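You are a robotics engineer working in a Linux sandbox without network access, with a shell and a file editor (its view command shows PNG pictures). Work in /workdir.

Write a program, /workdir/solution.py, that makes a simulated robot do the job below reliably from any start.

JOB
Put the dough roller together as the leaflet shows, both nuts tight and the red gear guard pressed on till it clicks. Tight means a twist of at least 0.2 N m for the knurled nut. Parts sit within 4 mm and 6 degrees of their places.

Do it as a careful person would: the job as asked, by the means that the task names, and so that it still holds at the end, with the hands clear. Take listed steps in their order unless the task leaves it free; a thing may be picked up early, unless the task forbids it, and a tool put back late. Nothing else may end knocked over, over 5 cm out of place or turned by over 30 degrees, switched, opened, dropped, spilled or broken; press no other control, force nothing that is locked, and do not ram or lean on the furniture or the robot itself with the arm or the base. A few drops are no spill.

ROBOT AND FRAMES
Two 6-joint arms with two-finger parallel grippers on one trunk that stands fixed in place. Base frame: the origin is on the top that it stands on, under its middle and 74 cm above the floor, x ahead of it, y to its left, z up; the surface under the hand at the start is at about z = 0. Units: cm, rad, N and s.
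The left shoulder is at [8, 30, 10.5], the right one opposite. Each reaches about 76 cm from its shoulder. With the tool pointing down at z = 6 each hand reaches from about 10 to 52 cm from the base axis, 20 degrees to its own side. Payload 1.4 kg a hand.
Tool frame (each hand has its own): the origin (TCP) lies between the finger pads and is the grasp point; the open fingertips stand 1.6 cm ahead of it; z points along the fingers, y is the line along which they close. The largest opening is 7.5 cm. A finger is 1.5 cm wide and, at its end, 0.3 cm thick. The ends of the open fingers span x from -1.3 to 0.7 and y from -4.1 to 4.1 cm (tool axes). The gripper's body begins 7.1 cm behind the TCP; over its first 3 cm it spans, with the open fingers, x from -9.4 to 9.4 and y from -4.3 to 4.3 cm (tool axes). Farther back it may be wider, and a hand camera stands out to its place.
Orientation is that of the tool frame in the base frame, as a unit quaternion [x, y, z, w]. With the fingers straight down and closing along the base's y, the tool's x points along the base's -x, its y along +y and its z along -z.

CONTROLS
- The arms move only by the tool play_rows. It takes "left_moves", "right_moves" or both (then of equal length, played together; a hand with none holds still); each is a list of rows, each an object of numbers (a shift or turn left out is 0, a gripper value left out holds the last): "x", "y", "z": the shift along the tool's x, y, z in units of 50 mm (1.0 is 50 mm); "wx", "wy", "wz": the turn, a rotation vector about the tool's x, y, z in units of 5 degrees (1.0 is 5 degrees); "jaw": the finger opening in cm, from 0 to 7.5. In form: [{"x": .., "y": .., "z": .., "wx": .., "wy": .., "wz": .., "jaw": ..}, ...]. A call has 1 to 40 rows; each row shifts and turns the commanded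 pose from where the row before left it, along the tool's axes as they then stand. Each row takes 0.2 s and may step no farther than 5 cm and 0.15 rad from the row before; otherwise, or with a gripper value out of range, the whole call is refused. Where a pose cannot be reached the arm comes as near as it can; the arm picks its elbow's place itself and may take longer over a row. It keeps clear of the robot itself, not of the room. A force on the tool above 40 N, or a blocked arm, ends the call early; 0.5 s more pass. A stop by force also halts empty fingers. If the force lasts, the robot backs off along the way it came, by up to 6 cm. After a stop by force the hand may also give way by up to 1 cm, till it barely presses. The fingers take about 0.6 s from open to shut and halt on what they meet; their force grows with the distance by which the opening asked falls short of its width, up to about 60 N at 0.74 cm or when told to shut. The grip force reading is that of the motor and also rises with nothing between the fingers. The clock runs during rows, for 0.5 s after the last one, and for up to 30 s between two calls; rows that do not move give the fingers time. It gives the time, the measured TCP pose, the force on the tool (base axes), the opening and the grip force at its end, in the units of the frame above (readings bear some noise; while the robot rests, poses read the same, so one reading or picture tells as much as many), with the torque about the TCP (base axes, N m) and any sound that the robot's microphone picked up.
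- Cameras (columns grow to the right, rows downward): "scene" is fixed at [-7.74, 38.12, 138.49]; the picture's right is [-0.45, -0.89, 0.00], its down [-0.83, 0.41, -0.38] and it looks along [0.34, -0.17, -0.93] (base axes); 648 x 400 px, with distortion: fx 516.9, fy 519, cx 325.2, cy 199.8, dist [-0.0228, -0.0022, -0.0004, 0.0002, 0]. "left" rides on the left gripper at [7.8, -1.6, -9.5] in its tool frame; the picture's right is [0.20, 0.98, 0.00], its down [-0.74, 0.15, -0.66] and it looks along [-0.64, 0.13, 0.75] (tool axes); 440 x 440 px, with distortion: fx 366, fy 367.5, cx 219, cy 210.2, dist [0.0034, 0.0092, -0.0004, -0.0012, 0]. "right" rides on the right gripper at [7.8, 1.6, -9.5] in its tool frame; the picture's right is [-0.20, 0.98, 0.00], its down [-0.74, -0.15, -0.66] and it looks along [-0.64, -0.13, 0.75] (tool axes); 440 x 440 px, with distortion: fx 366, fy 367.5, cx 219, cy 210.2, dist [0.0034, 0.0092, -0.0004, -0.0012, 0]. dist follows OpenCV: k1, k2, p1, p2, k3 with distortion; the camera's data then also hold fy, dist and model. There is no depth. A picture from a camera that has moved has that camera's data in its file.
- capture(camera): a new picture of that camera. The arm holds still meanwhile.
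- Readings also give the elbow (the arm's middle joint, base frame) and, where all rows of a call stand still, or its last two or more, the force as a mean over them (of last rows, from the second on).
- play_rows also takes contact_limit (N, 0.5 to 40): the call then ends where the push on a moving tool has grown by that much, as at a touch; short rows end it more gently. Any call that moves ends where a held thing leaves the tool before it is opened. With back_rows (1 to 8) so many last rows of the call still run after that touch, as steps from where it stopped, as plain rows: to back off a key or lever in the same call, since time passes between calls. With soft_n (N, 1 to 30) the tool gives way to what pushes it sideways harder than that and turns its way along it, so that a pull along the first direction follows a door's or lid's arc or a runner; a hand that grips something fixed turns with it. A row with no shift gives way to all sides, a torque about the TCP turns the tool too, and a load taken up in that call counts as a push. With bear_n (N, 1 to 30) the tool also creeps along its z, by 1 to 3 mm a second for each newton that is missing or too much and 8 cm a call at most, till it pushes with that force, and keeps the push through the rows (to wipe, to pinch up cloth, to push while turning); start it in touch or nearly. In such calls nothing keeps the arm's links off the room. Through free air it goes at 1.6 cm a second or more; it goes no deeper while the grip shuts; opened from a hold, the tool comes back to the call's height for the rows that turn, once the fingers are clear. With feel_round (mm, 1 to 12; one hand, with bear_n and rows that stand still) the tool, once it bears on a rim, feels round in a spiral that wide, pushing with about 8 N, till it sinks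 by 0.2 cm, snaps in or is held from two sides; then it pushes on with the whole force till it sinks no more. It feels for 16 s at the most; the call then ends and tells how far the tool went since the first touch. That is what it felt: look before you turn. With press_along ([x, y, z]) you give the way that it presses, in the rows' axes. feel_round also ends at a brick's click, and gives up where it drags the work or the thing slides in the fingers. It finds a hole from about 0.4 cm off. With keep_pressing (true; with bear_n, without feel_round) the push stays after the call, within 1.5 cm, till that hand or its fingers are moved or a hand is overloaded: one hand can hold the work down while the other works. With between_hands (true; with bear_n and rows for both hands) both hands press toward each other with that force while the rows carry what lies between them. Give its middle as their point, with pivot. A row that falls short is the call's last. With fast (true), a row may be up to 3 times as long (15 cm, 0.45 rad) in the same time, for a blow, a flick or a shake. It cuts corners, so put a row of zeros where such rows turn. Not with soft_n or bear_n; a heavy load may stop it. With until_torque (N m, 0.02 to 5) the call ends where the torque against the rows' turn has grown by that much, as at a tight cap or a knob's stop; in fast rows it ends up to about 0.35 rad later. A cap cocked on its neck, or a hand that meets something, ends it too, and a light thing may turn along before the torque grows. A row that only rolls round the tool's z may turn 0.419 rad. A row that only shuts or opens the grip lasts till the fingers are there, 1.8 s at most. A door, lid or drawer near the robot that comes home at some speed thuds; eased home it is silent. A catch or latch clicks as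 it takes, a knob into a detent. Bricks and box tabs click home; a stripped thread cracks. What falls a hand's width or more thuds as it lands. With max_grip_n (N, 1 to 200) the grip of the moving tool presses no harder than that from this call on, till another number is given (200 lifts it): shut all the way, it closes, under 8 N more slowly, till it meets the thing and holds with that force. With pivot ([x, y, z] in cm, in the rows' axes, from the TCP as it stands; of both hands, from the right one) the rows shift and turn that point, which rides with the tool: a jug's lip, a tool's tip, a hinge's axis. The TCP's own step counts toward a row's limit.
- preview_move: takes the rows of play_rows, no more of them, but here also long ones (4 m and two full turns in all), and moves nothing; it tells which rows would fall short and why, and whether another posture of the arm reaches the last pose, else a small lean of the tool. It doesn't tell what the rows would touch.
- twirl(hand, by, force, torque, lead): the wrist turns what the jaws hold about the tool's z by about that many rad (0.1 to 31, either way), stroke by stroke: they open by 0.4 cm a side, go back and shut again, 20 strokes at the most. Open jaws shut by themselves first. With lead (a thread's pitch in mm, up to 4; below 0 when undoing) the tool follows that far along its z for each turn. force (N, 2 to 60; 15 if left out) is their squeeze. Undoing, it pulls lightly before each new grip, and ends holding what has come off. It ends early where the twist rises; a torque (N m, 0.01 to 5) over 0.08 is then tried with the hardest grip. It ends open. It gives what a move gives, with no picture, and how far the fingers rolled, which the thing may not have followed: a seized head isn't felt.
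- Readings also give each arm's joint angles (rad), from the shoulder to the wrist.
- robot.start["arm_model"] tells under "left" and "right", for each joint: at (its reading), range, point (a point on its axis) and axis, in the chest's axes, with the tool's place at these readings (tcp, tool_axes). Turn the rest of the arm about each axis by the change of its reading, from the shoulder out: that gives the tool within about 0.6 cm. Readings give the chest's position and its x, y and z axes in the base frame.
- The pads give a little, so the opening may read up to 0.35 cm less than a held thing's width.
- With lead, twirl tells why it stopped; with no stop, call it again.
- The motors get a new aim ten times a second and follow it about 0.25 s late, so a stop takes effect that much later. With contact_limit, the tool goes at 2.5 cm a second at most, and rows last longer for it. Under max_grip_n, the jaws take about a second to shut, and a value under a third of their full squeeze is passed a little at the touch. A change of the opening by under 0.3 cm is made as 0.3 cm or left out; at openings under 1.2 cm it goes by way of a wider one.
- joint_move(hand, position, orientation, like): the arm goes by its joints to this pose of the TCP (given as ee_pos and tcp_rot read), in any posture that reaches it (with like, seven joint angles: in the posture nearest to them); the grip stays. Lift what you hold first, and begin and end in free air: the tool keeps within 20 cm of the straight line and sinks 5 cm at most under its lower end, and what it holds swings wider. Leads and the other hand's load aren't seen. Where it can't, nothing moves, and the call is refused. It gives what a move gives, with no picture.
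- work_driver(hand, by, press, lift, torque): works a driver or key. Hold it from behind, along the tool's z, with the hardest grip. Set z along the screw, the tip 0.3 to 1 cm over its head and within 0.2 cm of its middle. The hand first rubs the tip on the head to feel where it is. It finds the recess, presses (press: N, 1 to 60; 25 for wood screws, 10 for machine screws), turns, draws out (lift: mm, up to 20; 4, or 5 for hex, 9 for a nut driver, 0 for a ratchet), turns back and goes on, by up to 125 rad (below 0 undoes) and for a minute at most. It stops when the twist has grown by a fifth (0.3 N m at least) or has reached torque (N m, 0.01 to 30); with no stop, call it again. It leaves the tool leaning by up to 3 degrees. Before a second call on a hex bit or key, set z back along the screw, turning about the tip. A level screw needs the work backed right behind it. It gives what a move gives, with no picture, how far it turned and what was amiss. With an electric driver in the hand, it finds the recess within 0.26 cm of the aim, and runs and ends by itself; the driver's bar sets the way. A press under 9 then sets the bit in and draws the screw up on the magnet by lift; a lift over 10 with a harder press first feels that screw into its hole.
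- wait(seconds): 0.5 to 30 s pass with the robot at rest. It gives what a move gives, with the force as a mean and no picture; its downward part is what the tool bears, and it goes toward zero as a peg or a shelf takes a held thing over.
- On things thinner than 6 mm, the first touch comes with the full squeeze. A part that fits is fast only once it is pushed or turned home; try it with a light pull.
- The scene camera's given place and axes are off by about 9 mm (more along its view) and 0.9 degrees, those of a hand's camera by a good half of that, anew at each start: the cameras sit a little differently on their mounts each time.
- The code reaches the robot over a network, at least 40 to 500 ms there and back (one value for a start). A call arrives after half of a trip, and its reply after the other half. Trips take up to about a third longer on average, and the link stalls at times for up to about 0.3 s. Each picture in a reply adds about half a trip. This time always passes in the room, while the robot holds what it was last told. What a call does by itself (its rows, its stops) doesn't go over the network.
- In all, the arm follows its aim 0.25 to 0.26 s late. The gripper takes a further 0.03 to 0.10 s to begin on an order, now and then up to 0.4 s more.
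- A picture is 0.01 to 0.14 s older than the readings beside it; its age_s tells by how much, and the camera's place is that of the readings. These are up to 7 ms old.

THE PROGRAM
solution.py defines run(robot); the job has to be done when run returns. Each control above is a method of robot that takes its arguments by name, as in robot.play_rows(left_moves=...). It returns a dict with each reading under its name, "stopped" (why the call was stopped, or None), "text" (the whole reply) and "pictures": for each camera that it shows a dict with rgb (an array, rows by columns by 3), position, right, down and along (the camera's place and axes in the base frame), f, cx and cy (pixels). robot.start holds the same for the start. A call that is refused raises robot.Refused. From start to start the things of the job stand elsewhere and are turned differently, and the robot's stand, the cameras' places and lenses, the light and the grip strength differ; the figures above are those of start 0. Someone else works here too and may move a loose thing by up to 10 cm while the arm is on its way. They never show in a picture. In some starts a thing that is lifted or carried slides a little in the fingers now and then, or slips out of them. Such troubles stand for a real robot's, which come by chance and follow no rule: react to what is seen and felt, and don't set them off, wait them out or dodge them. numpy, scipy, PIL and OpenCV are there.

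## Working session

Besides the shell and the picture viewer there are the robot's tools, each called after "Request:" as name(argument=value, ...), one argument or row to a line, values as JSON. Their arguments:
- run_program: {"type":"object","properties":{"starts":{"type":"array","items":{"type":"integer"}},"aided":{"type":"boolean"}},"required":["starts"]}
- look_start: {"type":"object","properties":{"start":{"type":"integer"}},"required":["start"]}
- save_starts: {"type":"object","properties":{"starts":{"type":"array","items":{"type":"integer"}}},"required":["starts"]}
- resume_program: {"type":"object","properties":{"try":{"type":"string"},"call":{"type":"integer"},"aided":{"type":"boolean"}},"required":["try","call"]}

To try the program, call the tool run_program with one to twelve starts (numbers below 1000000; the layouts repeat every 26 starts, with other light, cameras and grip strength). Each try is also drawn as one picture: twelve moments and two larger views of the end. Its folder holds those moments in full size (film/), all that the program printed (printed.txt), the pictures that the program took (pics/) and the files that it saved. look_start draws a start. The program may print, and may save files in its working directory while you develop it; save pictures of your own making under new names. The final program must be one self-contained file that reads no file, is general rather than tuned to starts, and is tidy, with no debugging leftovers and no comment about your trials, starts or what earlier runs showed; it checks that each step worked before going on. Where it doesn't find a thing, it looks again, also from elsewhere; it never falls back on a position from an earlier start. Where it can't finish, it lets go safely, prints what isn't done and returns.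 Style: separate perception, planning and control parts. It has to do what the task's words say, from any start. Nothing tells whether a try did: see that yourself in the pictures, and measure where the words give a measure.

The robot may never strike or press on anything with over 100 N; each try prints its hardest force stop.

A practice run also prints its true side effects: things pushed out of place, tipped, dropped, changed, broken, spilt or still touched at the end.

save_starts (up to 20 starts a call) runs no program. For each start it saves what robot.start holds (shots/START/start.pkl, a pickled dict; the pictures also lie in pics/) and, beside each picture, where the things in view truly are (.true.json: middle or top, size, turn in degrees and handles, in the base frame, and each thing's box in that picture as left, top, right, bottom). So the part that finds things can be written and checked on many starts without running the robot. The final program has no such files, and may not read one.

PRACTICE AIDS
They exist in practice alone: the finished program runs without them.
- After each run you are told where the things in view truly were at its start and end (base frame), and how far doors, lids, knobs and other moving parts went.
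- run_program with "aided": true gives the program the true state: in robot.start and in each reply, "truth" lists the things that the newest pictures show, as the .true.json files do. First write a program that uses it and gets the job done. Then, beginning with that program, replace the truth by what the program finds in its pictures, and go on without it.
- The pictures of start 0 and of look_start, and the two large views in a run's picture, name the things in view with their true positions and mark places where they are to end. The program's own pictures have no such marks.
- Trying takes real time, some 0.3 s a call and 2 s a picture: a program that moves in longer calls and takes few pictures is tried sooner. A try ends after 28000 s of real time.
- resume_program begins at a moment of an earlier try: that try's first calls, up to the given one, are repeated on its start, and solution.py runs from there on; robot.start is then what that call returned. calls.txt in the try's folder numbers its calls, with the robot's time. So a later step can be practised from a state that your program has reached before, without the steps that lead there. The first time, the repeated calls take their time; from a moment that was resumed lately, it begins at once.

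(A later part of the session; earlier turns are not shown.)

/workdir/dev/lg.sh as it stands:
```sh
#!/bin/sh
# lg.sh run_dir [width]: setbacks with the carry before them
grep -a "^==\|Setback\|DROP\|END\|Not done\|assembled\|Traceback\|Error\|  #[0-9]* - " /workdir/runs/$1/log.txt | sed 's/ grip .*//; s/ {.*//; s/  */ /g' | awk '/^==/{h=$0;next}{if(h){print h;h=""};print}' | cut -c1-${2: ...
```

```bash
cd /workdir; cat src/g_sight.py src/f_world.py
```

```text
# ======================================================================================
# Perception: keeping what is known up to date
# ======================================================================================

def size_rank(thing):
    return next(rank for rank, group in enumerate(BY_SIZE) if thing.kind in group)


class Overview:
    """The table as the fixed camera has shown it. Where an arm is in the way, an earlier picture fills in."""

    def __init__(self, world, shot):
        self.world, self.picture, self.refuted = world, Picture(shot), []
        self.tint, self.known = np.zeros(self.picture.rgb.shape, np.float32), np.zeros(self.picture.veil.shape, bool)
        self.register()
        self.add(shot)

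    def robot_solids(self):
        world = self.world
        arms = [arm_solids(side, world.postures[side] + world.calibration.errors[side][:6], world.openings[side]) for side in SIDES]
        return sum(arms + [hold.thing.bulk for hold in world.holds.values() if hold], MAST)

    def register(self):
        """Corrects the camera's given pose by where the robot's feet show."""
        picture, given = self.picture, inv(self.picture.pose)
        fitter = EdgeFitter(picture, FEET)
        picture.veil = picture.silhouette(self.robot_solids(), given)
        T = fitter.slide(given, 22)
        picture.veil = picture.silhouette(self.robot_solids(), T)
        trust = carried(firmness(0.6, 0.6, 0.9, 0.01, 0.01, 0.01), given)
        picture.pose = inv(fitter.refine(T, given, trust, (3, 2, 1.4, 1, 0.8)).pose)

    def add(self, shot):
        picture = Picture(shot)
        picture.pose = self.picture.pose
        picture.veil = picture.silhouette(self.robot_solids() + COLUMNS + FEET.solids, inv(picture.pose), 4)
        fresh = picture.veil == 0
        self.tint[fresh], self.known[fresh] = tints_of(picture)[fresh], True
        self.world.outline = table_outline(picture, self.tint, self.known)
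        grid = np.array([(x, y, 0) for x in range(-4, 72, 2) for y in range(-90, 91, 2)], float)
        out = np.min([np.linalg.norm(grid[:, :2] - shoulder(side)[:2], axis=1) for side in SIDES], 0)
        self.world.spots = grid[(out > 8) & (out < 62) & (depth_within(self.world.outline, grid) > 1)]

    def forget(self, thing):
        """Drops what the pictures showed of a thing, as it is about to be elsewhere."""
        self.known[self.picture.silhouette(thing.bulk, inv(self.picture.pose), 4) > 0] = False

    def shows(self, places):
        """Which places on the table have been seen, with nothing in front of them."""
        self.picture.veil = self.picture.silhouette([solid for thing in self.world.things if thing.kind is not LEAFLET
                                                     for solid in thing.bulk], inv(self.picture.pose), 2) | ~self.known
        return self.picture.shows(self.picture.project(places))

    def take_stock(self):
        """Strikes off the things that the pictures no longer bear out, and searches for the missing ones."""
        world = self.world
        finder = Finder(self.picture, self.tint, self.known, world.outline)
        for thing in world.seated.values():
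            finder.claim(thing)
        for thing in sorted(world.things, key=size_rank):
            if thing not in world.seated.values() and not world.is_held(thing):
                here, near = (finder.match(thing.kind, thing.pose, reach) for reach in (0.8, 3))
                least = max(Finder.GOOD, 0.75 * near.quality) if thing.kind is FRAME or not thing.exact else 0
                if here.seen > 0.5 and here.quality < least:
                    world.lose(thing)
                else:
                    finder.claim(thing)
        for find in finder.search(world.missing(), world.strayed, self.refuted):
            world.add(find.kind, find.pose)


class Sight:
    """Takes pictures and measures things in them."""

    FOUND, SURE = 0.4, 0.48

    def __init__(self, robot, world, arms):
        self.robot, self.world, self.arms = robot, world, arms
        self.overview = Overview(world, robot.start['pictures']['scene'])
        self.given, self.mounts, self.finger_shots = {}, {}, {side: [] for side in SIDES}
        for side in SIDES:
            picture = Picture(robot.start['pictures'][side])
            self.given[side] = inv(arms.read[side]) @ picture.pose
            self.learn_mount(side, picture)

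    def overlook(self):
        self.overview.add(self.robot.capture(camera='scene')['pictures']['scene'])

    def learn_mount(self, side, picture):
        self.finger_shots[side].append(finger_fit(picture, self.given[side], self.world.openings[side]))
        self.mounts[side] = find_mount(self.given[side], self.finger_shots[side])

    def look(self, side):
        self.arms.come_to_rest(side)
        picture = Picture(self.robot.capture(camera=side)['pictures'][side])
        self.arms.note(side, picture.pose @ inv(self.given[side]))
        if not self.world.holds[side] and len(self.finger_shots[side]) < 8 and self.world.openings[side] > 3:
            self.learn_mount(side, picture)
        picture.side = side
        picture.pose = self.world.tool(side) @ self.mounts[side]
        picture.veil = picture.silhouette(fingers(round(self.world.openings[side], 1)).solids, inv(self.mounts[side]), 3)
        picture.veil[385:] = 1
        return picture

    def finder(self, picture):
        small, other = picture.halved(), other_side(picture.side)
        robot = COLUMNS + FEET.solids + MAST + arm_solids(other, self.world.postures[other], self.world.openings[other])
        ahead = [solid for solid in robot if apply(inv(small.pose), solid.corners)[:, 2].min() > 1]
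        small.veil |= small.silhouette(ahead, inv(small.pose), 2)
        return Finder(small, tints_of(small), small.veil == 0, self.world.outline)

    def fitter(self, picture, thing):
        """An edge fitter for a thing, which leaves out what other things hide of it."""
        eye, reach = picture.pose[:3, 3], thing.kind.shape.radius
        way, screens = thing.middle - eye, []
        for other in self.world.things:
            along = np.clip((other.middle - eye) @ way / (way @ way), 0, 1)
            if other is not thing and other.exact and np.linalg.norm(eye + along * way - other.middle) < reach + other.kind.shape.radius:
                screens.append((other.kind.shape, picture.local(other.pose)))
        return EdgeFitter(picture, thing.kind.shape, screens)

    def frame_in(self, picture):
        """Measures the frame and learns from it where the hand is. Returns the frame's pose as this picture has it. Where
        little of it shows, that only touches up what was known."""
        world, side = self.world, picture.side
        fitter, T = self.fitter(picture, world.frame), picture.local(world.frame.pose)
        for loose in (False, True)[not world.calibration.is_sound(side):]:
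            if loose:
                fit = fitter.refine(fitter.slide(T, 70), T, firmness(2, 2, 2, 0.1, 0.1, 0.1), (8, 6, 4, 3, 2, 1.4, 1, 0.8))
            else:
                fit = fitter.refine(T, T, firmness(0.4, 0.4, 0.4, 0.02, 0.02, 0.02))
            if fit.support > self.FOUND and fit.count > 150:
                world.calibration.add(side, world.postures[side], self.mounts[side] @ fit.pose, fit.information)
                world.frame.exact = True
                world.refresh()
                picture.pose = world.tool(side) @ self.mounts[side]
                return picture.pose @ fit.pose
        fit = fitter.refine(T, T, firmness(0.15, 0.15, 0.15, 0.005, 0.005, 0.005))
        return picture.pose @ fit.pose if fit.support > 0.5 and fit.count > 35 else world.frame.pose

    def held_in(self, picture):
        """Checks how the held part sits between the fingers, and follows it if it has slid. Returns whether it was found.
        A plate may show little but its long edges, which hardly tell its distance, so it takes more to believe that it has."""
        hold, mount = self.world.holds[picture.side], self.mounts[picture.side]
        fitter, T = self.fitter(picture, hold.thing), inv(mount) @ hold.pose
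        trust = carried(firmness(0.4, 0.05, 0.3, 0.01, 0.1, 0.01), hold.pose)
        weight, gain = (10, 0.12) if hold.thing.kind is PLATE else (1, 0.03)
        best = fitter.refine(T, T, firmness(*[1e-5] * 6), (0.8,))
        for fit, margin in ((fitter.refine(T, T, weight * trust, (3, 2, 1.4, 1, 0.8)), 0.03),
                            (fitter.refine(fitter.slide(T, 40), T, trust, (6, 4, 3, 2, 1.4, 1, 0.8)), gain)):
            if fit.support > max(0.35, best.support + margin):
                best, hold.pose = fit, hold.thing.kind.twin_nearest(mount @ fit.pose, hold.pose)
        self.world.refresh()
        return best.support > 0.3

    def rest_fit(self, picture, thing, T, slant=0.02, reach=0):
        """The fit, in the base frame, of a thing that lies about at the pose T, give or take a slant. The smaller the
        thing shows, the less its size says about its distance, and the more its expected height counts."""
        fitter, start, shape = self.fitter(picture, thing), picture.local(T), thing.kind.shape
        trust = carried(firmness(1.5, 1.5, 0.4 + 4 * slant, slant, slant, 0.2), pose(R=T[:3, :3]))
        fit = fitter.refine(fitter.slide(start, reach) if reach else start, start, trust, (6, 4, 3, 2, 1.4, 1, 0.8))
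        ray = picture.pose[:3, :3] @ apply(fit.pose, shape.middle)
        excess = picture.pose[2, 3] + ray[2] - apply(T, shape.middle)[2]
        doubt = (0.4 * (ray @ ray) / (picture.focal[0] * shape.radius) / (0.25 + slant * shape.radius)) ** 2
        lowest = apply(picture.pose @ fit.pose, shape.corners)[:, 2].min()
        fit.pose = shifted(picture.pose @ fit.pose, -ray / min(ray[2], -5) * min(excess * doubt / (1 + doubt), lowest + 0.7))
        return fit

    def thing_in(self, picture, thing, reaches=(0,), support=FOUND):
        """Measures a thing within so many pixels of where it is thought to be. Returns whether it was found."""
        fit = max((self.rest_fit(picture, thing, thing.pose, reach=reach) for reach in reaches), key=lambda fit: fit.support)
        if fit.support > support:
            thing.pose, thing.exact = thing.kind.twin_nearest(fit.pose, thing.pose), True
        return fit.support > support

    def is_gone(self, side, thing):
        """Measures a thing that the hand is about to grip. Returns whether the camera shows that it is not there."""
        picture = self.look(side)
        in_view = len(self.fitter(picture, thing).in_view(picture.local(thing.pose))) > 70
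        return in_view and not any(self.thing_in(picture, thing, reaches, self.SURE) for reaches in ((0, 14, 40), (70, 110)))

    def may_lean(self, thing):
        """Plates are laid out leaning; other parts lean only after they have been moved, and only if something props them."""
        props = Space([other.bulk for other in self.world.things if other is not thing])
        return (thing.kind is PLATE or thing.kind in self.world.strayed) and props.gaps(apply(thing.pose, part_skin(thing.kind, 1.5))) < 1.5

    def facing(self, finder, thing, T):
        """A standing guard has nearly the same edges from the front as from behind, so its paint has to tell which way it
        faces. Returns its pose, and whether the view does tell; if not, it is taken to face as was thought."""
        if thing.kind is not GUARD or not GUARD.is_upright(T):
            return T, True
        both = [T, T @ HALF_TURN]
        scores = [finder.match(GUARD, each, 0.1).score for each in both]
        if min(scores) < 0.94 * max(scores):
            return both[np.argmax(scores)], True
        return min(both, key=lambda each: distance(each, thing.pose)[1]), False

    def recognise(self, picture, finder, thing):
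        """How a loose thing lies, by its paint and its edges (None if it is not to be seen), and whether its facing is plain."""
        kind, found, best = thing.kind, None, 0
        finds = finder.finds_at(kind, finder.picture.project(thing.middle), 2.5, kind.ways if kind in self.world.strayed else kind.usual)
        starts = [turned(find.pose, apply(find.pose, kind.shape.middle), yaw) for find in finds
                  if find.quality > 0.3 and find.score > 0.6 * finds[0].score for yaw in np.arange(0, kind.period(find.pose), np.pi)]
        for start, slant in itertools.product(starts + [thing.pose], (0.02, 0.15)[:1 + self.may_lean(thing)]):
            fit = self.rest_fit(picture, thing, start, slant, 14 * (start is thing.pose))
            paint = finder.match(kind, fit.pose, 0.1)
            merit = fit.support + 0.5 * paint.score / max(finds[0].score, 1) - 0.3 * slant + 0.03 * kind.is_upright(fit.pose)
            if merit > best and fit.support > (self.FOUND if paint.quality > 0.5 else self.SURE):
                found, best = fit.pose, merit
        return (None, False) if found is None else self.facing(finder, thing, found)

    def recognise_around(self, side, target):
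        """Measures what lies close to a loose part, and then recognises the part itself."""
        picture, near = self.look(side), Space([target.bulk])
        finder = self.finder(picture)
        for thing in sorted(self.world.things, key=size_rank):
            if thing is not target and thing.kind is not LEAFLET and near.gaps(apply(thing.pose, part_skin(thing.kind, 1.5))) < Space.FAR:
                if not thing.exact and finder.match(thing.kind, thing.pose, 0).seen > 0.75:
                    T = self.recognise(picture, finder, thing)[0]
                    if T is not None and thing.kind.lie_alike(T, thing.pose):
                        thing.pose, thing.exact = T, True
                if thing.exact:
                    finder.claim(thing)
        return self.recognise(picture, finder, target)

    def search_with(self, side):
        """Searches a hand's view for the missing things. Returns which of the table's spots it showed."""
        picture, world = self.look(side), self.world
        finder = self.finder(picture)
        for thing in world.things:
            finder.claim(thing)
        finder.picture.veil = np.uint8(finder.scores['known'] == 0)
        for find in finder.search([kind for kind in world.missing() if kind.grips or kind is FRAME], world.missing(),
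                                  self.overview.refuted):
            if find.seen > 0.4:
                world.add(find.kind, find.pose)
        near = np.linalg.norm(world.spots - picture.pose[:3, 3], axis=1) < 60
        return near & finder.picture.shows(finder.picture.project(world.spots), 15)

    def off_seat(self, side, step, thing, support=FOUND):
        """Looks for a part at a step's seat. Returns its pose in the seat's axes, or None if it is not to be seen there."""
        picture = self.look(side)
        seat = self.frame_in(picture) @ step.seat
        thing.pose = shifted(seat, UP * self.world.slack.get(step, 0))
        return inv(seat) @ thing.pose if self.thing_in(picture, thing, support=support) else None


# ======================================================================================
# What is known
# ======================================================================================

class Setback(Exception):
    """Something did not work out; the job takes stock and tries again in another way."""


class Lost(Setback):
    """A part is no longer where it was; the job takes stock and goes after it."""


@dataclass(eq=False)
class Hold:
    """A thing between the fingers, and its pose in the tool's axes. `bias` is by how much it seems to be off a place on
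    the frame when it is truly there."""
    thing: Thing
    pose: np.ndarray
    width: float
    bias: np.ndarray = field(default_factory=lambda: np.zeros(3))


class World:
    """What is known about the robot and the things around it. `seated` tells which thing each step has put on the frame,
    `slack` how far those that are not yet fast stand above their seats, `strayed` where a part of a kind was lost,
    and `spots` where the bare table is within reach."""

    def __init__(self):
        self.calibration = Calibration()
        self.things, self.seated, self.slack, self.strayed = [], {}, {}, {}
        self.postures, self.openings, self.holds = {}, {}, dict.fromkeys(SIDES)
        self.outline, self.spots, self.setbacks = None, None, 0

    def dice(self, seed=0):
        """Random numbers for planning, which come out differently after each setback."""
        return np.random.default_rng([seed, self.setbacks])

    @property
    def frame(self):
        return next((thing for thing in self.things if thing.kind is FRAME), None)

    def tool(self, side):
        return self.calibration.true_tool(side, self.postures[side])

    def leeway(self, side, postures):
        """The leeway of joints that read like this, whether their stops are met as they read or as they truly stand."""
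        return np.minimum(leeway(postures), leeway(postures + self.calibration.errors[side][:6]) + 0.03)

    def seat(self, step):
        return shifted(self.frame.pose @ step.seat, UP * self.slack.get(step, 0))

    def is_done(self, step):
        return step in self.seated and step not in self.slack

    def open_steps(self, kind):
        return [step for stage in STAGES for step in stage if step.kind is kind and step not in self.seated]

    def due_before(self, kind):
        """The parts that are yet to go on the frame before those of a kind do, as they will sit there."""
        earlier = itertools.takewhile(lambda stage: stage[0].kind is not kind, STAGES)
        return [Thing(step.kind, self.seat(step)) for stage in earlier for step in stage if step not in self.seated]

    def is_held(self, thing):
        return any(hold and hold.thing is thing for hold in self.holds.values())

    def loose(self, kind=None):
        """The things of a kind, or the parts of any kind, that are not yet on the frame."""
        return [thing for thing in self.things
                if (thing.kind is kind if kind else thing.kind.grips) and thing not in self.seated.values()]

    def missing(self):
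        return [kind for group in BY_SIZE for kind in group for _ in range(kind.count - sum(t.kind is kind for t in self.things))]

    def add(self, kind, T):
        self.things.append(Thing(kind, T))
        if kind is FRAME:
            self.calibration.start_over(T)
            self.refresh()

    def set_in(self, step, thing):
        self.seated[step] = thing
        if step.kind is NUT:
            self.slack[step] = step.catch

    def unseat(self, step):
        self.slack.pop(step, None)
        return self.seated.pop(step)

    def lose(self, thing):
        self.things.remove(thing)
        self.strayed[thing.kind] = thing.middle

    def drop(self, side):
        """Takes it that the held thing has fallen straight down, until a picture tells better."""
        thing, self.holds[side] = self.holds[side].thing, None
        thing.pose, thing.exact = shifted(thing.pose, -UP * thing.lowest), False
        self.strayed[thing.kind] = thing.middle

    def refresh(self):
        """Lets the frame follow the calibration, the seated parts the frame and the held ones their hands."""
        if self.frame:
            self.frame.pose = self.calibration.frame
            for step, thing in self.seated.items():
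                thing.pose = self.seat(step)
        for side, hold in self.holds.items():
            if hold:
                hold.thing.pose = self.tool(side) @ hold.pose
```

```bash
cd /workdir; for f in runs/02[6-9]*/log.txt runs/03*/log.txt; do grep -a "DROP" $f | sed "s|^|$(echo $f | cut -d/ -f2) |" | sed 's/  */ /g'; done | cut -c1-150
```

```text
026_start9 #609 DROP nut [ 24.9 -9.4 17.4 154.3 34.7] in frame [ 2.2 4.7 17.4 60.8 34.7]
026_start9 #738 DROP nut [ 25.2 -12.7 17.7 -134.1 25.6] in frame [ -2.1 2.6 17.7 118.2 25.6]
027_start1 #500 DROP guard [ 18.1 13. 3.1 -120.8 3.7] in frame [21.8 0.3 3.1 26.6 3.7]
032_start29 #522 DROP plate [48.1 29.2 2.1 63.9 1.5] in frame [ 10.4 18.5 2.1 152.8 1.5]
032_start32 #347 DROP cap [ 34.4 5.8 7.8 174.7 12.7] in frame [ 2.8 -18.1 7.8 176.5 12.7]
032_start41 #170 DROP cap [22.9 16.2 7.3 20.1 2.3] in frame [ 13.4 -12.3 7.3 110.6 2.3]
035_start51 #184 DROP cap [39.1 7.4 2.3 90.9 0.8] in frame [-19.6 4.3 2.3 -87.7 0.8]
035_start52 #372 DROP nut [17.4 -0.1 2.5 32.3 1.2] in frame [-10.1 -16.4 2.5 26.3 1.2]
035_start75 #271 DROP handwheel roll [ 53.5 8.2 18. -78. 49.8] in frame [ 28. -6.4 18. 178.7 49.8]
036_start102 #223 DROP cap [ 10.7 -13.6 15. 84.2 15.9] in frame [-21.7 0.2 15. 26.1 15.9]
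036_start109 #495 DROP nut [ 34.6 10.4 12.8 -169.6 6.3] in frame [-4.6 22.4 12.8 98.6 6.3]
036_start109 #1004 DROP guard [41. 24.9 2.9 57.7 0.4] in frame [ 9.7 15.7 2.9 -33.9 0.4]
036_start109 #1017 DROP guard [38.8 26.3 2.9 59. 0.1] in frame [ 11.2 17.8 2.9 -32.6 0.1]
036_start73 #75 DROP short bearing [ 39.7 -4.6 25.9 -47.9 37.5] in frame [ 14.9 -2.9 25.9 -15.4 37.5]
036_start73 #93 DROP short bearing [ 42.2 -3.1 13. -37.9 13.7] in frame [16.2 -0.2 13. -5.5 13.7]
```

```bash
cd /workdir; cat src/d_tints.py
```

```text
# ======================================================================================
# Perception: finding things by their paint and outline
# ======================================================================================

# A pixel's tint is its brightness, warmth and yellowness, as logarithms and less those of the table around it.
# For each paint: its mean tint, the spreads, and how brightness and yellowness rise with warmth.
PAINTS = {
    'table': ((0.0, 0.0, 0.0), (0.06, 0.045, 0.009), (-1.3, 0.07)),
    'shade': ((-0.2, 0.02, 0.0), (0.2, 0.05, 0.011), (-1.0, 0.08)),
    'wood': ((0.08, 0.12, -0.01), (0.11, 0.045, 0.01), (-0.5, 0.1)),
    'brown': ((-0.63, 0.15, -0.05), (0.22, 0.09, 0.023), (-1.1, 0.1)),
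    'brass': ((-0.42, 0.53, 0.17), (0.19, 0.33, 0.027), (-0.74, 0.3)),
    'red': ((-0.59, 0.56, -0.42), (0.18, 0.24, 0.12), (-0.5, 0.0)),
    'blue': ((-0.4, -1.0, -0.11), (0.2, 0.2, 0.022), (0.86, 0.0)),
    'black': ((-1.1, -0.27, -0.06), (0.32, 0.19, 0.022), (0.0, 0.15)),
    'steel': ((0.03, -0.36, -0.05), (0.26, 0.12, 0.016), (-1.2, 0.13)),
    'white': ((0.33, -0.44, -0.055), (0.16, 0.07, 0.012), (-1.6, 0.1))}


def tints_of(picture):
    """The picture's tints. The table is the most common warm colour, and the light on it changes slowly."""
    r, g, b = np.moveaxis(np.log(cv2.GaussianBlur(picture.rgb.astype(np.float32), (0, 0), 0.6) + 4), -1, 0)
    tint = np.stack([(r + g + b) / 3, r - b, g - (r + b) / 2], -1)
    warm = (np.abs(tint[..., 1] - 0.65) < 0.27) & (np.abs(tint[..., 2] - 0.08) < 0.07) & (picture.veil == 0)
    tint -= np.median(tint[warm], 0) if warm.sum() > 200 else np.float32([4.85, 0.62, 0.08])
    for spread, tolerance in ((40, 0.14), (14, 0.07)):
        weight = warm * np.exp(-0.5 * ((tint / np.float32([0.3, tolerance, 0.025])) ** 2).sum(-1))
        sums = cv2.GaussianBlur(np.dstack([tint * weight[..., None], weight]), (0, 0), spread)
        tint -= sums[..., :3] / (sums[..., 3:] + 0.01)
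    return tint


def paint_scores(tint):
    """For each paint, the log odds of each pixel against its showing whatever else. `around` is for the bare table."""
    density = {}
    for paint, (mean, spread, (brighter, yellower)) in PAINTS.items():
        off = tint - np.float32(mean)
        off -= off[..., 1:2] * np.float32([brighter, 0, yellower])
        density[paint] = (1 + ((off / np.float32(spread)) ** 2).sum(-1) / 8) ** -5.5 / float(np.prod(spread))
    bare = 0.75 * density['table'] + 0.25 * density['shade']
    anything = bare + 0.01 * sum(density.values()) + 0.05
    return {paint: np.log(np.clip(value / anything, 0.1, 50)) for paint, value in {**density, 'around': bare}.items()}


def table_outline(picture, tint, known):
    """The corners of the table that the robot stands on, as far as a picture from above shows it."""
    bare = cv2.morphologyEx(((paint_scores(tint)['around'] > -0.7) & known).astype(np.uint8), cv2.MORPH_OPEN, disc(4))
    patch = cv2.connectedComponents(bare)[1]
    rows, columns = np.nonzero(bare)
    places = picture.on_plane(np.c_[columns, rows])[:, :2]
    own = np.isin(patch[rows, columns], patch[rows, columns][np.linalg.norm(places - [25, 0], axis=1) < 50])
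    return cv2.convexHull(places[own].astype(np.float32))[:, 0]


def depth_within(outline, places):
    """How far places on the table's plane lie inside a convex outline."""
    sides = ConvexHull(outline).equations
    return -(places[..., :2] @ sides[:, :2].T + sides[:, 2]).max(-1)


@dataclass(eq=False)
class Find:
    """`score` sums the log odds over the thing's area, `quality` is their mean, and `seen` is the share of it in view."""
    kind: Kind
    pose: np.ndarray
    score: float = 0.0
    quality: float = 0.0
    seen: float = 0.0


class Finder:
    """Finds things in a picture's tints, leaving out the pixels that other things have claimed."""

    GOOD, BAND = 0.55, 4

    def __init__(self, picture, tint, known, outline):
        self.picture, self.scores, self.outline = picture, paint_scores(tint), outline
        self.scores['known'] = np.ones_like(self.scores['around'])
        grid = np.stack(np.meshgrid(*(np.arange(0, n, 2) for n in picture.size)), -1)
        on_table = depth_within(outline, picture.on_plane(grid.reshape(-1, 2))).reshape(grid.shape[:2]) > 0
        self.leave_out(~(known & on_table.repeat(2, 0).repeat(2, 1)))
        self.scores['around'][self.scores['known'] == 0] = -0.6
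        self.leave_out(np.pad(np.zeros(picture.size[::-1] - 2, bool), 1, constant_values=True))

    def leave_out(self, mask):
        for scores in self.scores.values():
            scores[mask] = 0

    def claim(self, thing):
        grow = 5 if thing.kind is LEAFLET else 2
        self.leave_out(self.picture.silhouette(thing.kind.shape.solids + thing.kind.behind[:1], self.picture.local(thing.pose), grow) > 0)

    def scale_at(self, point):
        return self.picture.focal[0] / max(8.0, np.linalg.norm(point - self.picture.pose[:3, 3]))

    def stamp(self, kind, T):
        """A corner pixel, and from there on what share of each pixel the thing's paints and a band around it cover."""
        solids = kind.shape.solids
        corners = apply(T, kind.shape.corners)
        pixels = self.picture.project(corners).clip(-0.3 * self.picture.size, 1.3 * self.picture.size)
        corner = np.floor(pixels.min(0)).astype(int) - self.BAND
        size = np.ceil(pixels.max(0)).astype(int) + self.BAND + 1 - corner
        cuts = np.cumsum([len(solid.corners) for solid in solids])[:-1]
        outlines = np.split(np.round(((pixels - corner) * 3 + 1) * 4).astype(np.int32), cuts)
        paints, canvas = list(dict.fromkeys(solid.paint for solid in solids)), np.zeros(3 * size[::-1], np.uint8)
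        for k in np.argsort([heights.max() for heights in np.split(corners[:, 2], cuts)]):
            cv2.fillConvexPoly(canvas, cv2.convexHull(outlines[k]), 1 + paints.index(solids[k].paint), shift=2)
        masks = {paint: cv2.resize(np.float32(canvas == k + 1), size, interpolation=cv2.INTER_AREA) for k, paint in enumerate(paints)}
        whole = sum(masks.values())
        masks['around'] = cv2.dilate(whole, disc(self.BAND - 1)) - cv2.dilate(whole, disc(1))
        return corner, masks, whole

    def match(self, kind, T, reach):
        """The best place within `reach` cm for a thing turned as in T."""
        middle = apply(T, kind.shape.middle)
        scale = self.scale_at(middle)
        reach = int(np.ceil(reach * scale))
        corner, masks, whole = self.stamp(kind, T)
        size = np.array(whole.shape[::-1])
        centre = corner + (size - 1) / 2
        scores = sum(cv2.matchTemplate(cv2.getRectSubPix(self.scores[paint], size + 2 * reach, centre), mask, cv2.TM_CCORR)
                     for paint, mask in masks.items())
        shift = np.array(cv2.minMaxLoc(scores)[3]) - reach
        moved = self.picture.on_plane([self.picture.project(middle) + shift], middle[2])[0]
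        seen, area = (cv2.getRectSubPix(self.scores['known'], size, centre + shift) * whole).sum(), whole.sum() + 1e-6
        return Find(kind, shifted(T, moved - middle), scores.max() / scale ** 2, scores.max() / max(seen, 0.5 * area), seen / area)

    def finds_at(self, kind, pixel, reach, rests):
        """For each way of lying, the turn and place near a pixel that fit best; the best first."""
        finds = []
        for rest in rests:
            middle = apply(rest, kind.shape.middle)
            place = self.picture.on_plane([pixel], middle[2])[0]
            start, step = shifted(rest, place - middle), min(20 * DEG, 1.8 / kind.shape.radius)
            best = max((self.match(kind, turned(start, place, yaw), reach) for yaw in np.arange(0, kind.period(rest), step)),
                       key=lambda find: find.score)
            for turn in (step / 2, step / 4):
                best = max((self.match(kind, turned(best.pose, apply(best.pose, kind.shape.middle), yaw), 0.8) for yaw in (0, -turn, turn)),
                           key=lambda find: find.score)
            best.score *= 1.0 if rest is kind.usual[0] else 0.9
            finds.append(best)
        return sorted(finds, key=lambda find: -find.score)

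    def spots(self, kind):
        """The few pixels around which the most of a kind's main paint lies."""
        shape, scale = kind.shape, self.scale_at(self.picture.on_plane([self.picture.size / 2])[0])
        paint = np.maximum(self.scores[shape.solids[0].paint], 0)
        amount = cv2.GaussianBlur(paint, (0, 0), 0.3 * scale * (shape.high - shape.low)[:2].min())
        window = np.ones([2 * int(0.4 * scale * shape.radius) + 3] * 2, np.uint8)
        rows, columns = np.nonzero((amount == cv2.dilate(amount, window)) & (amount > 0.25))
        strongest = np.argsort(-amount[rows, columns])[:int(np.clip(30 / shape.radius, 1, 5))]
        return list(zip(columns[strongest], rows[strongest]))

    def is_likely(self, find, refuted):
        """A part is not believed at the table's edge or where it has been refuted, and less readily the more often it has."""
        misses = [distance(thing.pose, find.pose)[0] for thing in refuted if thing.kind is find.kind]
        on_table = not find.kind.grips or depth_within(self.outline, find.pose[:3, 3]) > 1.5
        return on_table and min(misses, default=np.inf) > 1.5 and find.quality > self.GOOD + 0.4 * min(len(misses), 2)

    def search(self, wanted, tumbled, refuted=()):
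        """Finds as many of the wanted kinds as it can, big things first. The tumbled kinds may lie any way up."""
        wanted, found = list(wanted), []
        for group in BY_SIZE:
            finds = {}
            while kinds := [kind for kind in group if kind in wanted]:
                finds = {(kind, spot): self.match(kind, finds[kind, spot].pose, 0.5) if (kind, spot) in finds else
                         self.finds_at(kind, spot, 0.55 * kind.shape.radius + 0.3, kind.ways if kind in tumbled else kind.usual[:1])[0]
                         for kind in kinds for spot in self.spots(kind)}
                good = [find for find in finds.values() if self.is_likely(find, refuted)]
                if not good:
                    break
                found.append(max(good, key=lambda find: find.score))
                wanted.remove(found[-1].kind)
                self.claim(found[-1])
        return found
```

```bash
cd /workdir; sh dev/lg.sh 026_start9 | tail -22; grep -a -A6 "#609 DROP\|#738 DROP" runs/026_start9/log.txt | cut -c1-200; grep -a -B4 "DROP" runs/036_start73/log.txt | cut -c1-220
```

```text
== #688 t1782 carry guard right cost 7.9 stop from [ 15.7 15.7 1.6 -98.2 3.9] to [ 34. -28. 0. 97.1 0. ]
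 #704 - guard [ 33.2 -28.1 2.5 97.6 0.6]
 #709 - nut [ 24.6 5.7 0.1 123. 108.3]
Setback: the nut is not where it was
== #730 t1880 carry nut right cost 5.3 final from [ 28. -2.5 14.8 107.7 0.7] to [ 31.5 -15.9 12.4 -32.3 0. ]
 #738 DROP nut [ 25.2 -12.7 17.7 -134.1 25.6] in frame [ -2.1 2.6 17.7 118.2 25.6]
Setback: the nut slipped out of the fingers
 #743 - nut [ 25.2 -12.7 0.3 -134.1 25.6]
Setback: the nut is not where it was
== #753 hunt nut
Setback: no nut is to be found
 #786 - frame [ 27.2 -10.1 0. 109.4 0. ]
== #793 hunt nut
Setback: no nut is to be found
== #834 hunt nut
Setback: no nut is to be found
== #870 hunt nut
Setback: no nut is to be found
== #910 hunt nut
Setback: no nut is to be found
Not done: nut, nut, guard, plate, plate
END calls 940 pics 373 t 2447.6 cpu 250
  #609 DROP nut [ 24.9  -9.4  17.4 154.3  34.7] in frame [ 2.2  4.7 17.4 60.8 34.7]
Setback: the nut slipped out of the fingers
  #609 free_hands
SAVED 611 t1562 cpu 176
  #612 - frame [ 29.7 -11.3   0.   93.5   0. ]
  #612 - nut [ 24.9  -9.4   0.4 154.3  34.7]
  #612 + frame [ 26.7  -8.4  -0.  104.6   0. ]
--
  #738 DROP nut [  25.2  -12.7   17.7 -134.1   25.6] in frame [ -2.1   2.6  17.7 118.2  25.6]
Setback: the nut slipped out of the fingers
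  #738 free_hands
SAVED 740 t1902 cpu 212
  #743 recognise nut False - [  25.2  -12.7    0.3 -134.1   25.6]
  #743 - nut [  25.2  -12.7    0.3 -134.1   25.6]
Setback: the nut is not where it was
  #72 l {'max_grip_n': 200}  [17.98, -8.92, 2.14] F [-0.8, 1.6, 0.8] M [-0.03, -0.04, 0.03] o 2.36 
  #73 felt miss [-0.11  0.   -0.81] [-0.8  3.9 -3.1]
  #74 held True 0.70/280 [   0.16    0.01    1.9   127.22 -126.76   -1.09]
  #75 l {} STOP:row 17 (left hand): the held thing left the tool [38.51, -4.94, 27.69] F [-0.2, 0.0, -0.6] M [0.03, -0.01, -0.04] o 0.0 {'heard': 'thud'}
  #75 DROP short bearing [ 39.7  -4.6  25.9 -47.9  37.5] in frame [ 14.9  -2.9  25.9 -15.4  37.5]
--
  #90 l {'max_grip_n': 200}  [41.02, -11.75, 2.19] F [-2.4, 1.4, 0.1] M [0.0, 0.02, -0.01] o 2.36 
  #91 felt miss [-0.11  0.09 -0.52] [-1.4  1.6 -1.7]
  #92 held True 0.65/344 [  -0.08    0.02    2.23 -116.71  115.91  -20.  ]
  #93 l {} STOP:row 6 (left hand): the held thing left the tool [41.82, -3.29, 14.9] F [-0.6, 0.3, 0.1] M [-0.01, 0.0, 0.01] o 0.0 
  #93 DROP short bearing [ 42.2  -3.1  13.  -37.9  13.7] in frame [16.2 -0.2 13.  -5.5 13.7]
```

```bash
cd /workdir; ls runs/026_start9 | head -20; ls runs/026_start9/film | head -20; grep -a -i "nut" runs/026_start9/printed.txt | head; grep -a -B12 "#609 DROP" runs/026_start9/log.txt | cut -c1-200
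```

```text
calls.txt
film
film.png
log.txt
ov
pics
printed.txt
solution.py
st
00_0s.png
01_262s.png
02_751s.png
03_1380s.png
04_1571s.png
05_1735s.png
06_1920s.png
07_2030s.png
08_2154s.png
09_2245s.png
10_2349s.png
11_2448s.png
  #596 frame r 0.39/444 [ 29.5 -10.    0.   89.7   0. ]
  #596 thing nut False 0.24/335 [32.  -2.9 12.4 89.7  0. ]
     off_seat None
  #598 frame r 0.44/422 [ 29.7 -11.3  -0.   93.5   0.2]
  #598 thing nut True 0.81/335 [31.9 -4.1 13.  93.5  0.4]
     off_seat [ 0.  -0.1  0.6  0.   0.2]
  #600 thing nut True 0.76/326 [32.4 -4.2 15.  93.5  0.2]
== #600 t1531 carry nut right cost 6.1 final from [32.4 -4.2 15.  93.5  0.2] to [ 32.7 -18.3  12.4 -46.5   0. ] grip [ -0.9   0.    2.  173.9   0.   46.6] 2.7
  #603 thing nut True 0.74/326 [31.3 -4.1 13.3 93.5  0.6]
  #606 r {'max_grip_n': 200}  [31.96, -5.99, 15.93] F [0.6, 1.1, 0.0] M [0.04, -0.07, 0.01] o 2.5 
  #608 held True 0.82/268 [   0.2     0.01    2.63 -174.32   -0.03  -44.58]
  #609 r {} STOP:row 16 (right hand): the held thing left the tool [25.05, -10.99, 20.19] F [0.3, 0.2, -0.7] M [0.01, 0.01, 0.0] o 0.0 
  #609 DROP nut [ 24.9  -9.4  17.4 154.3  34.7] in frame [ 2.2  4.7 17.4 60.8 34.7]
```

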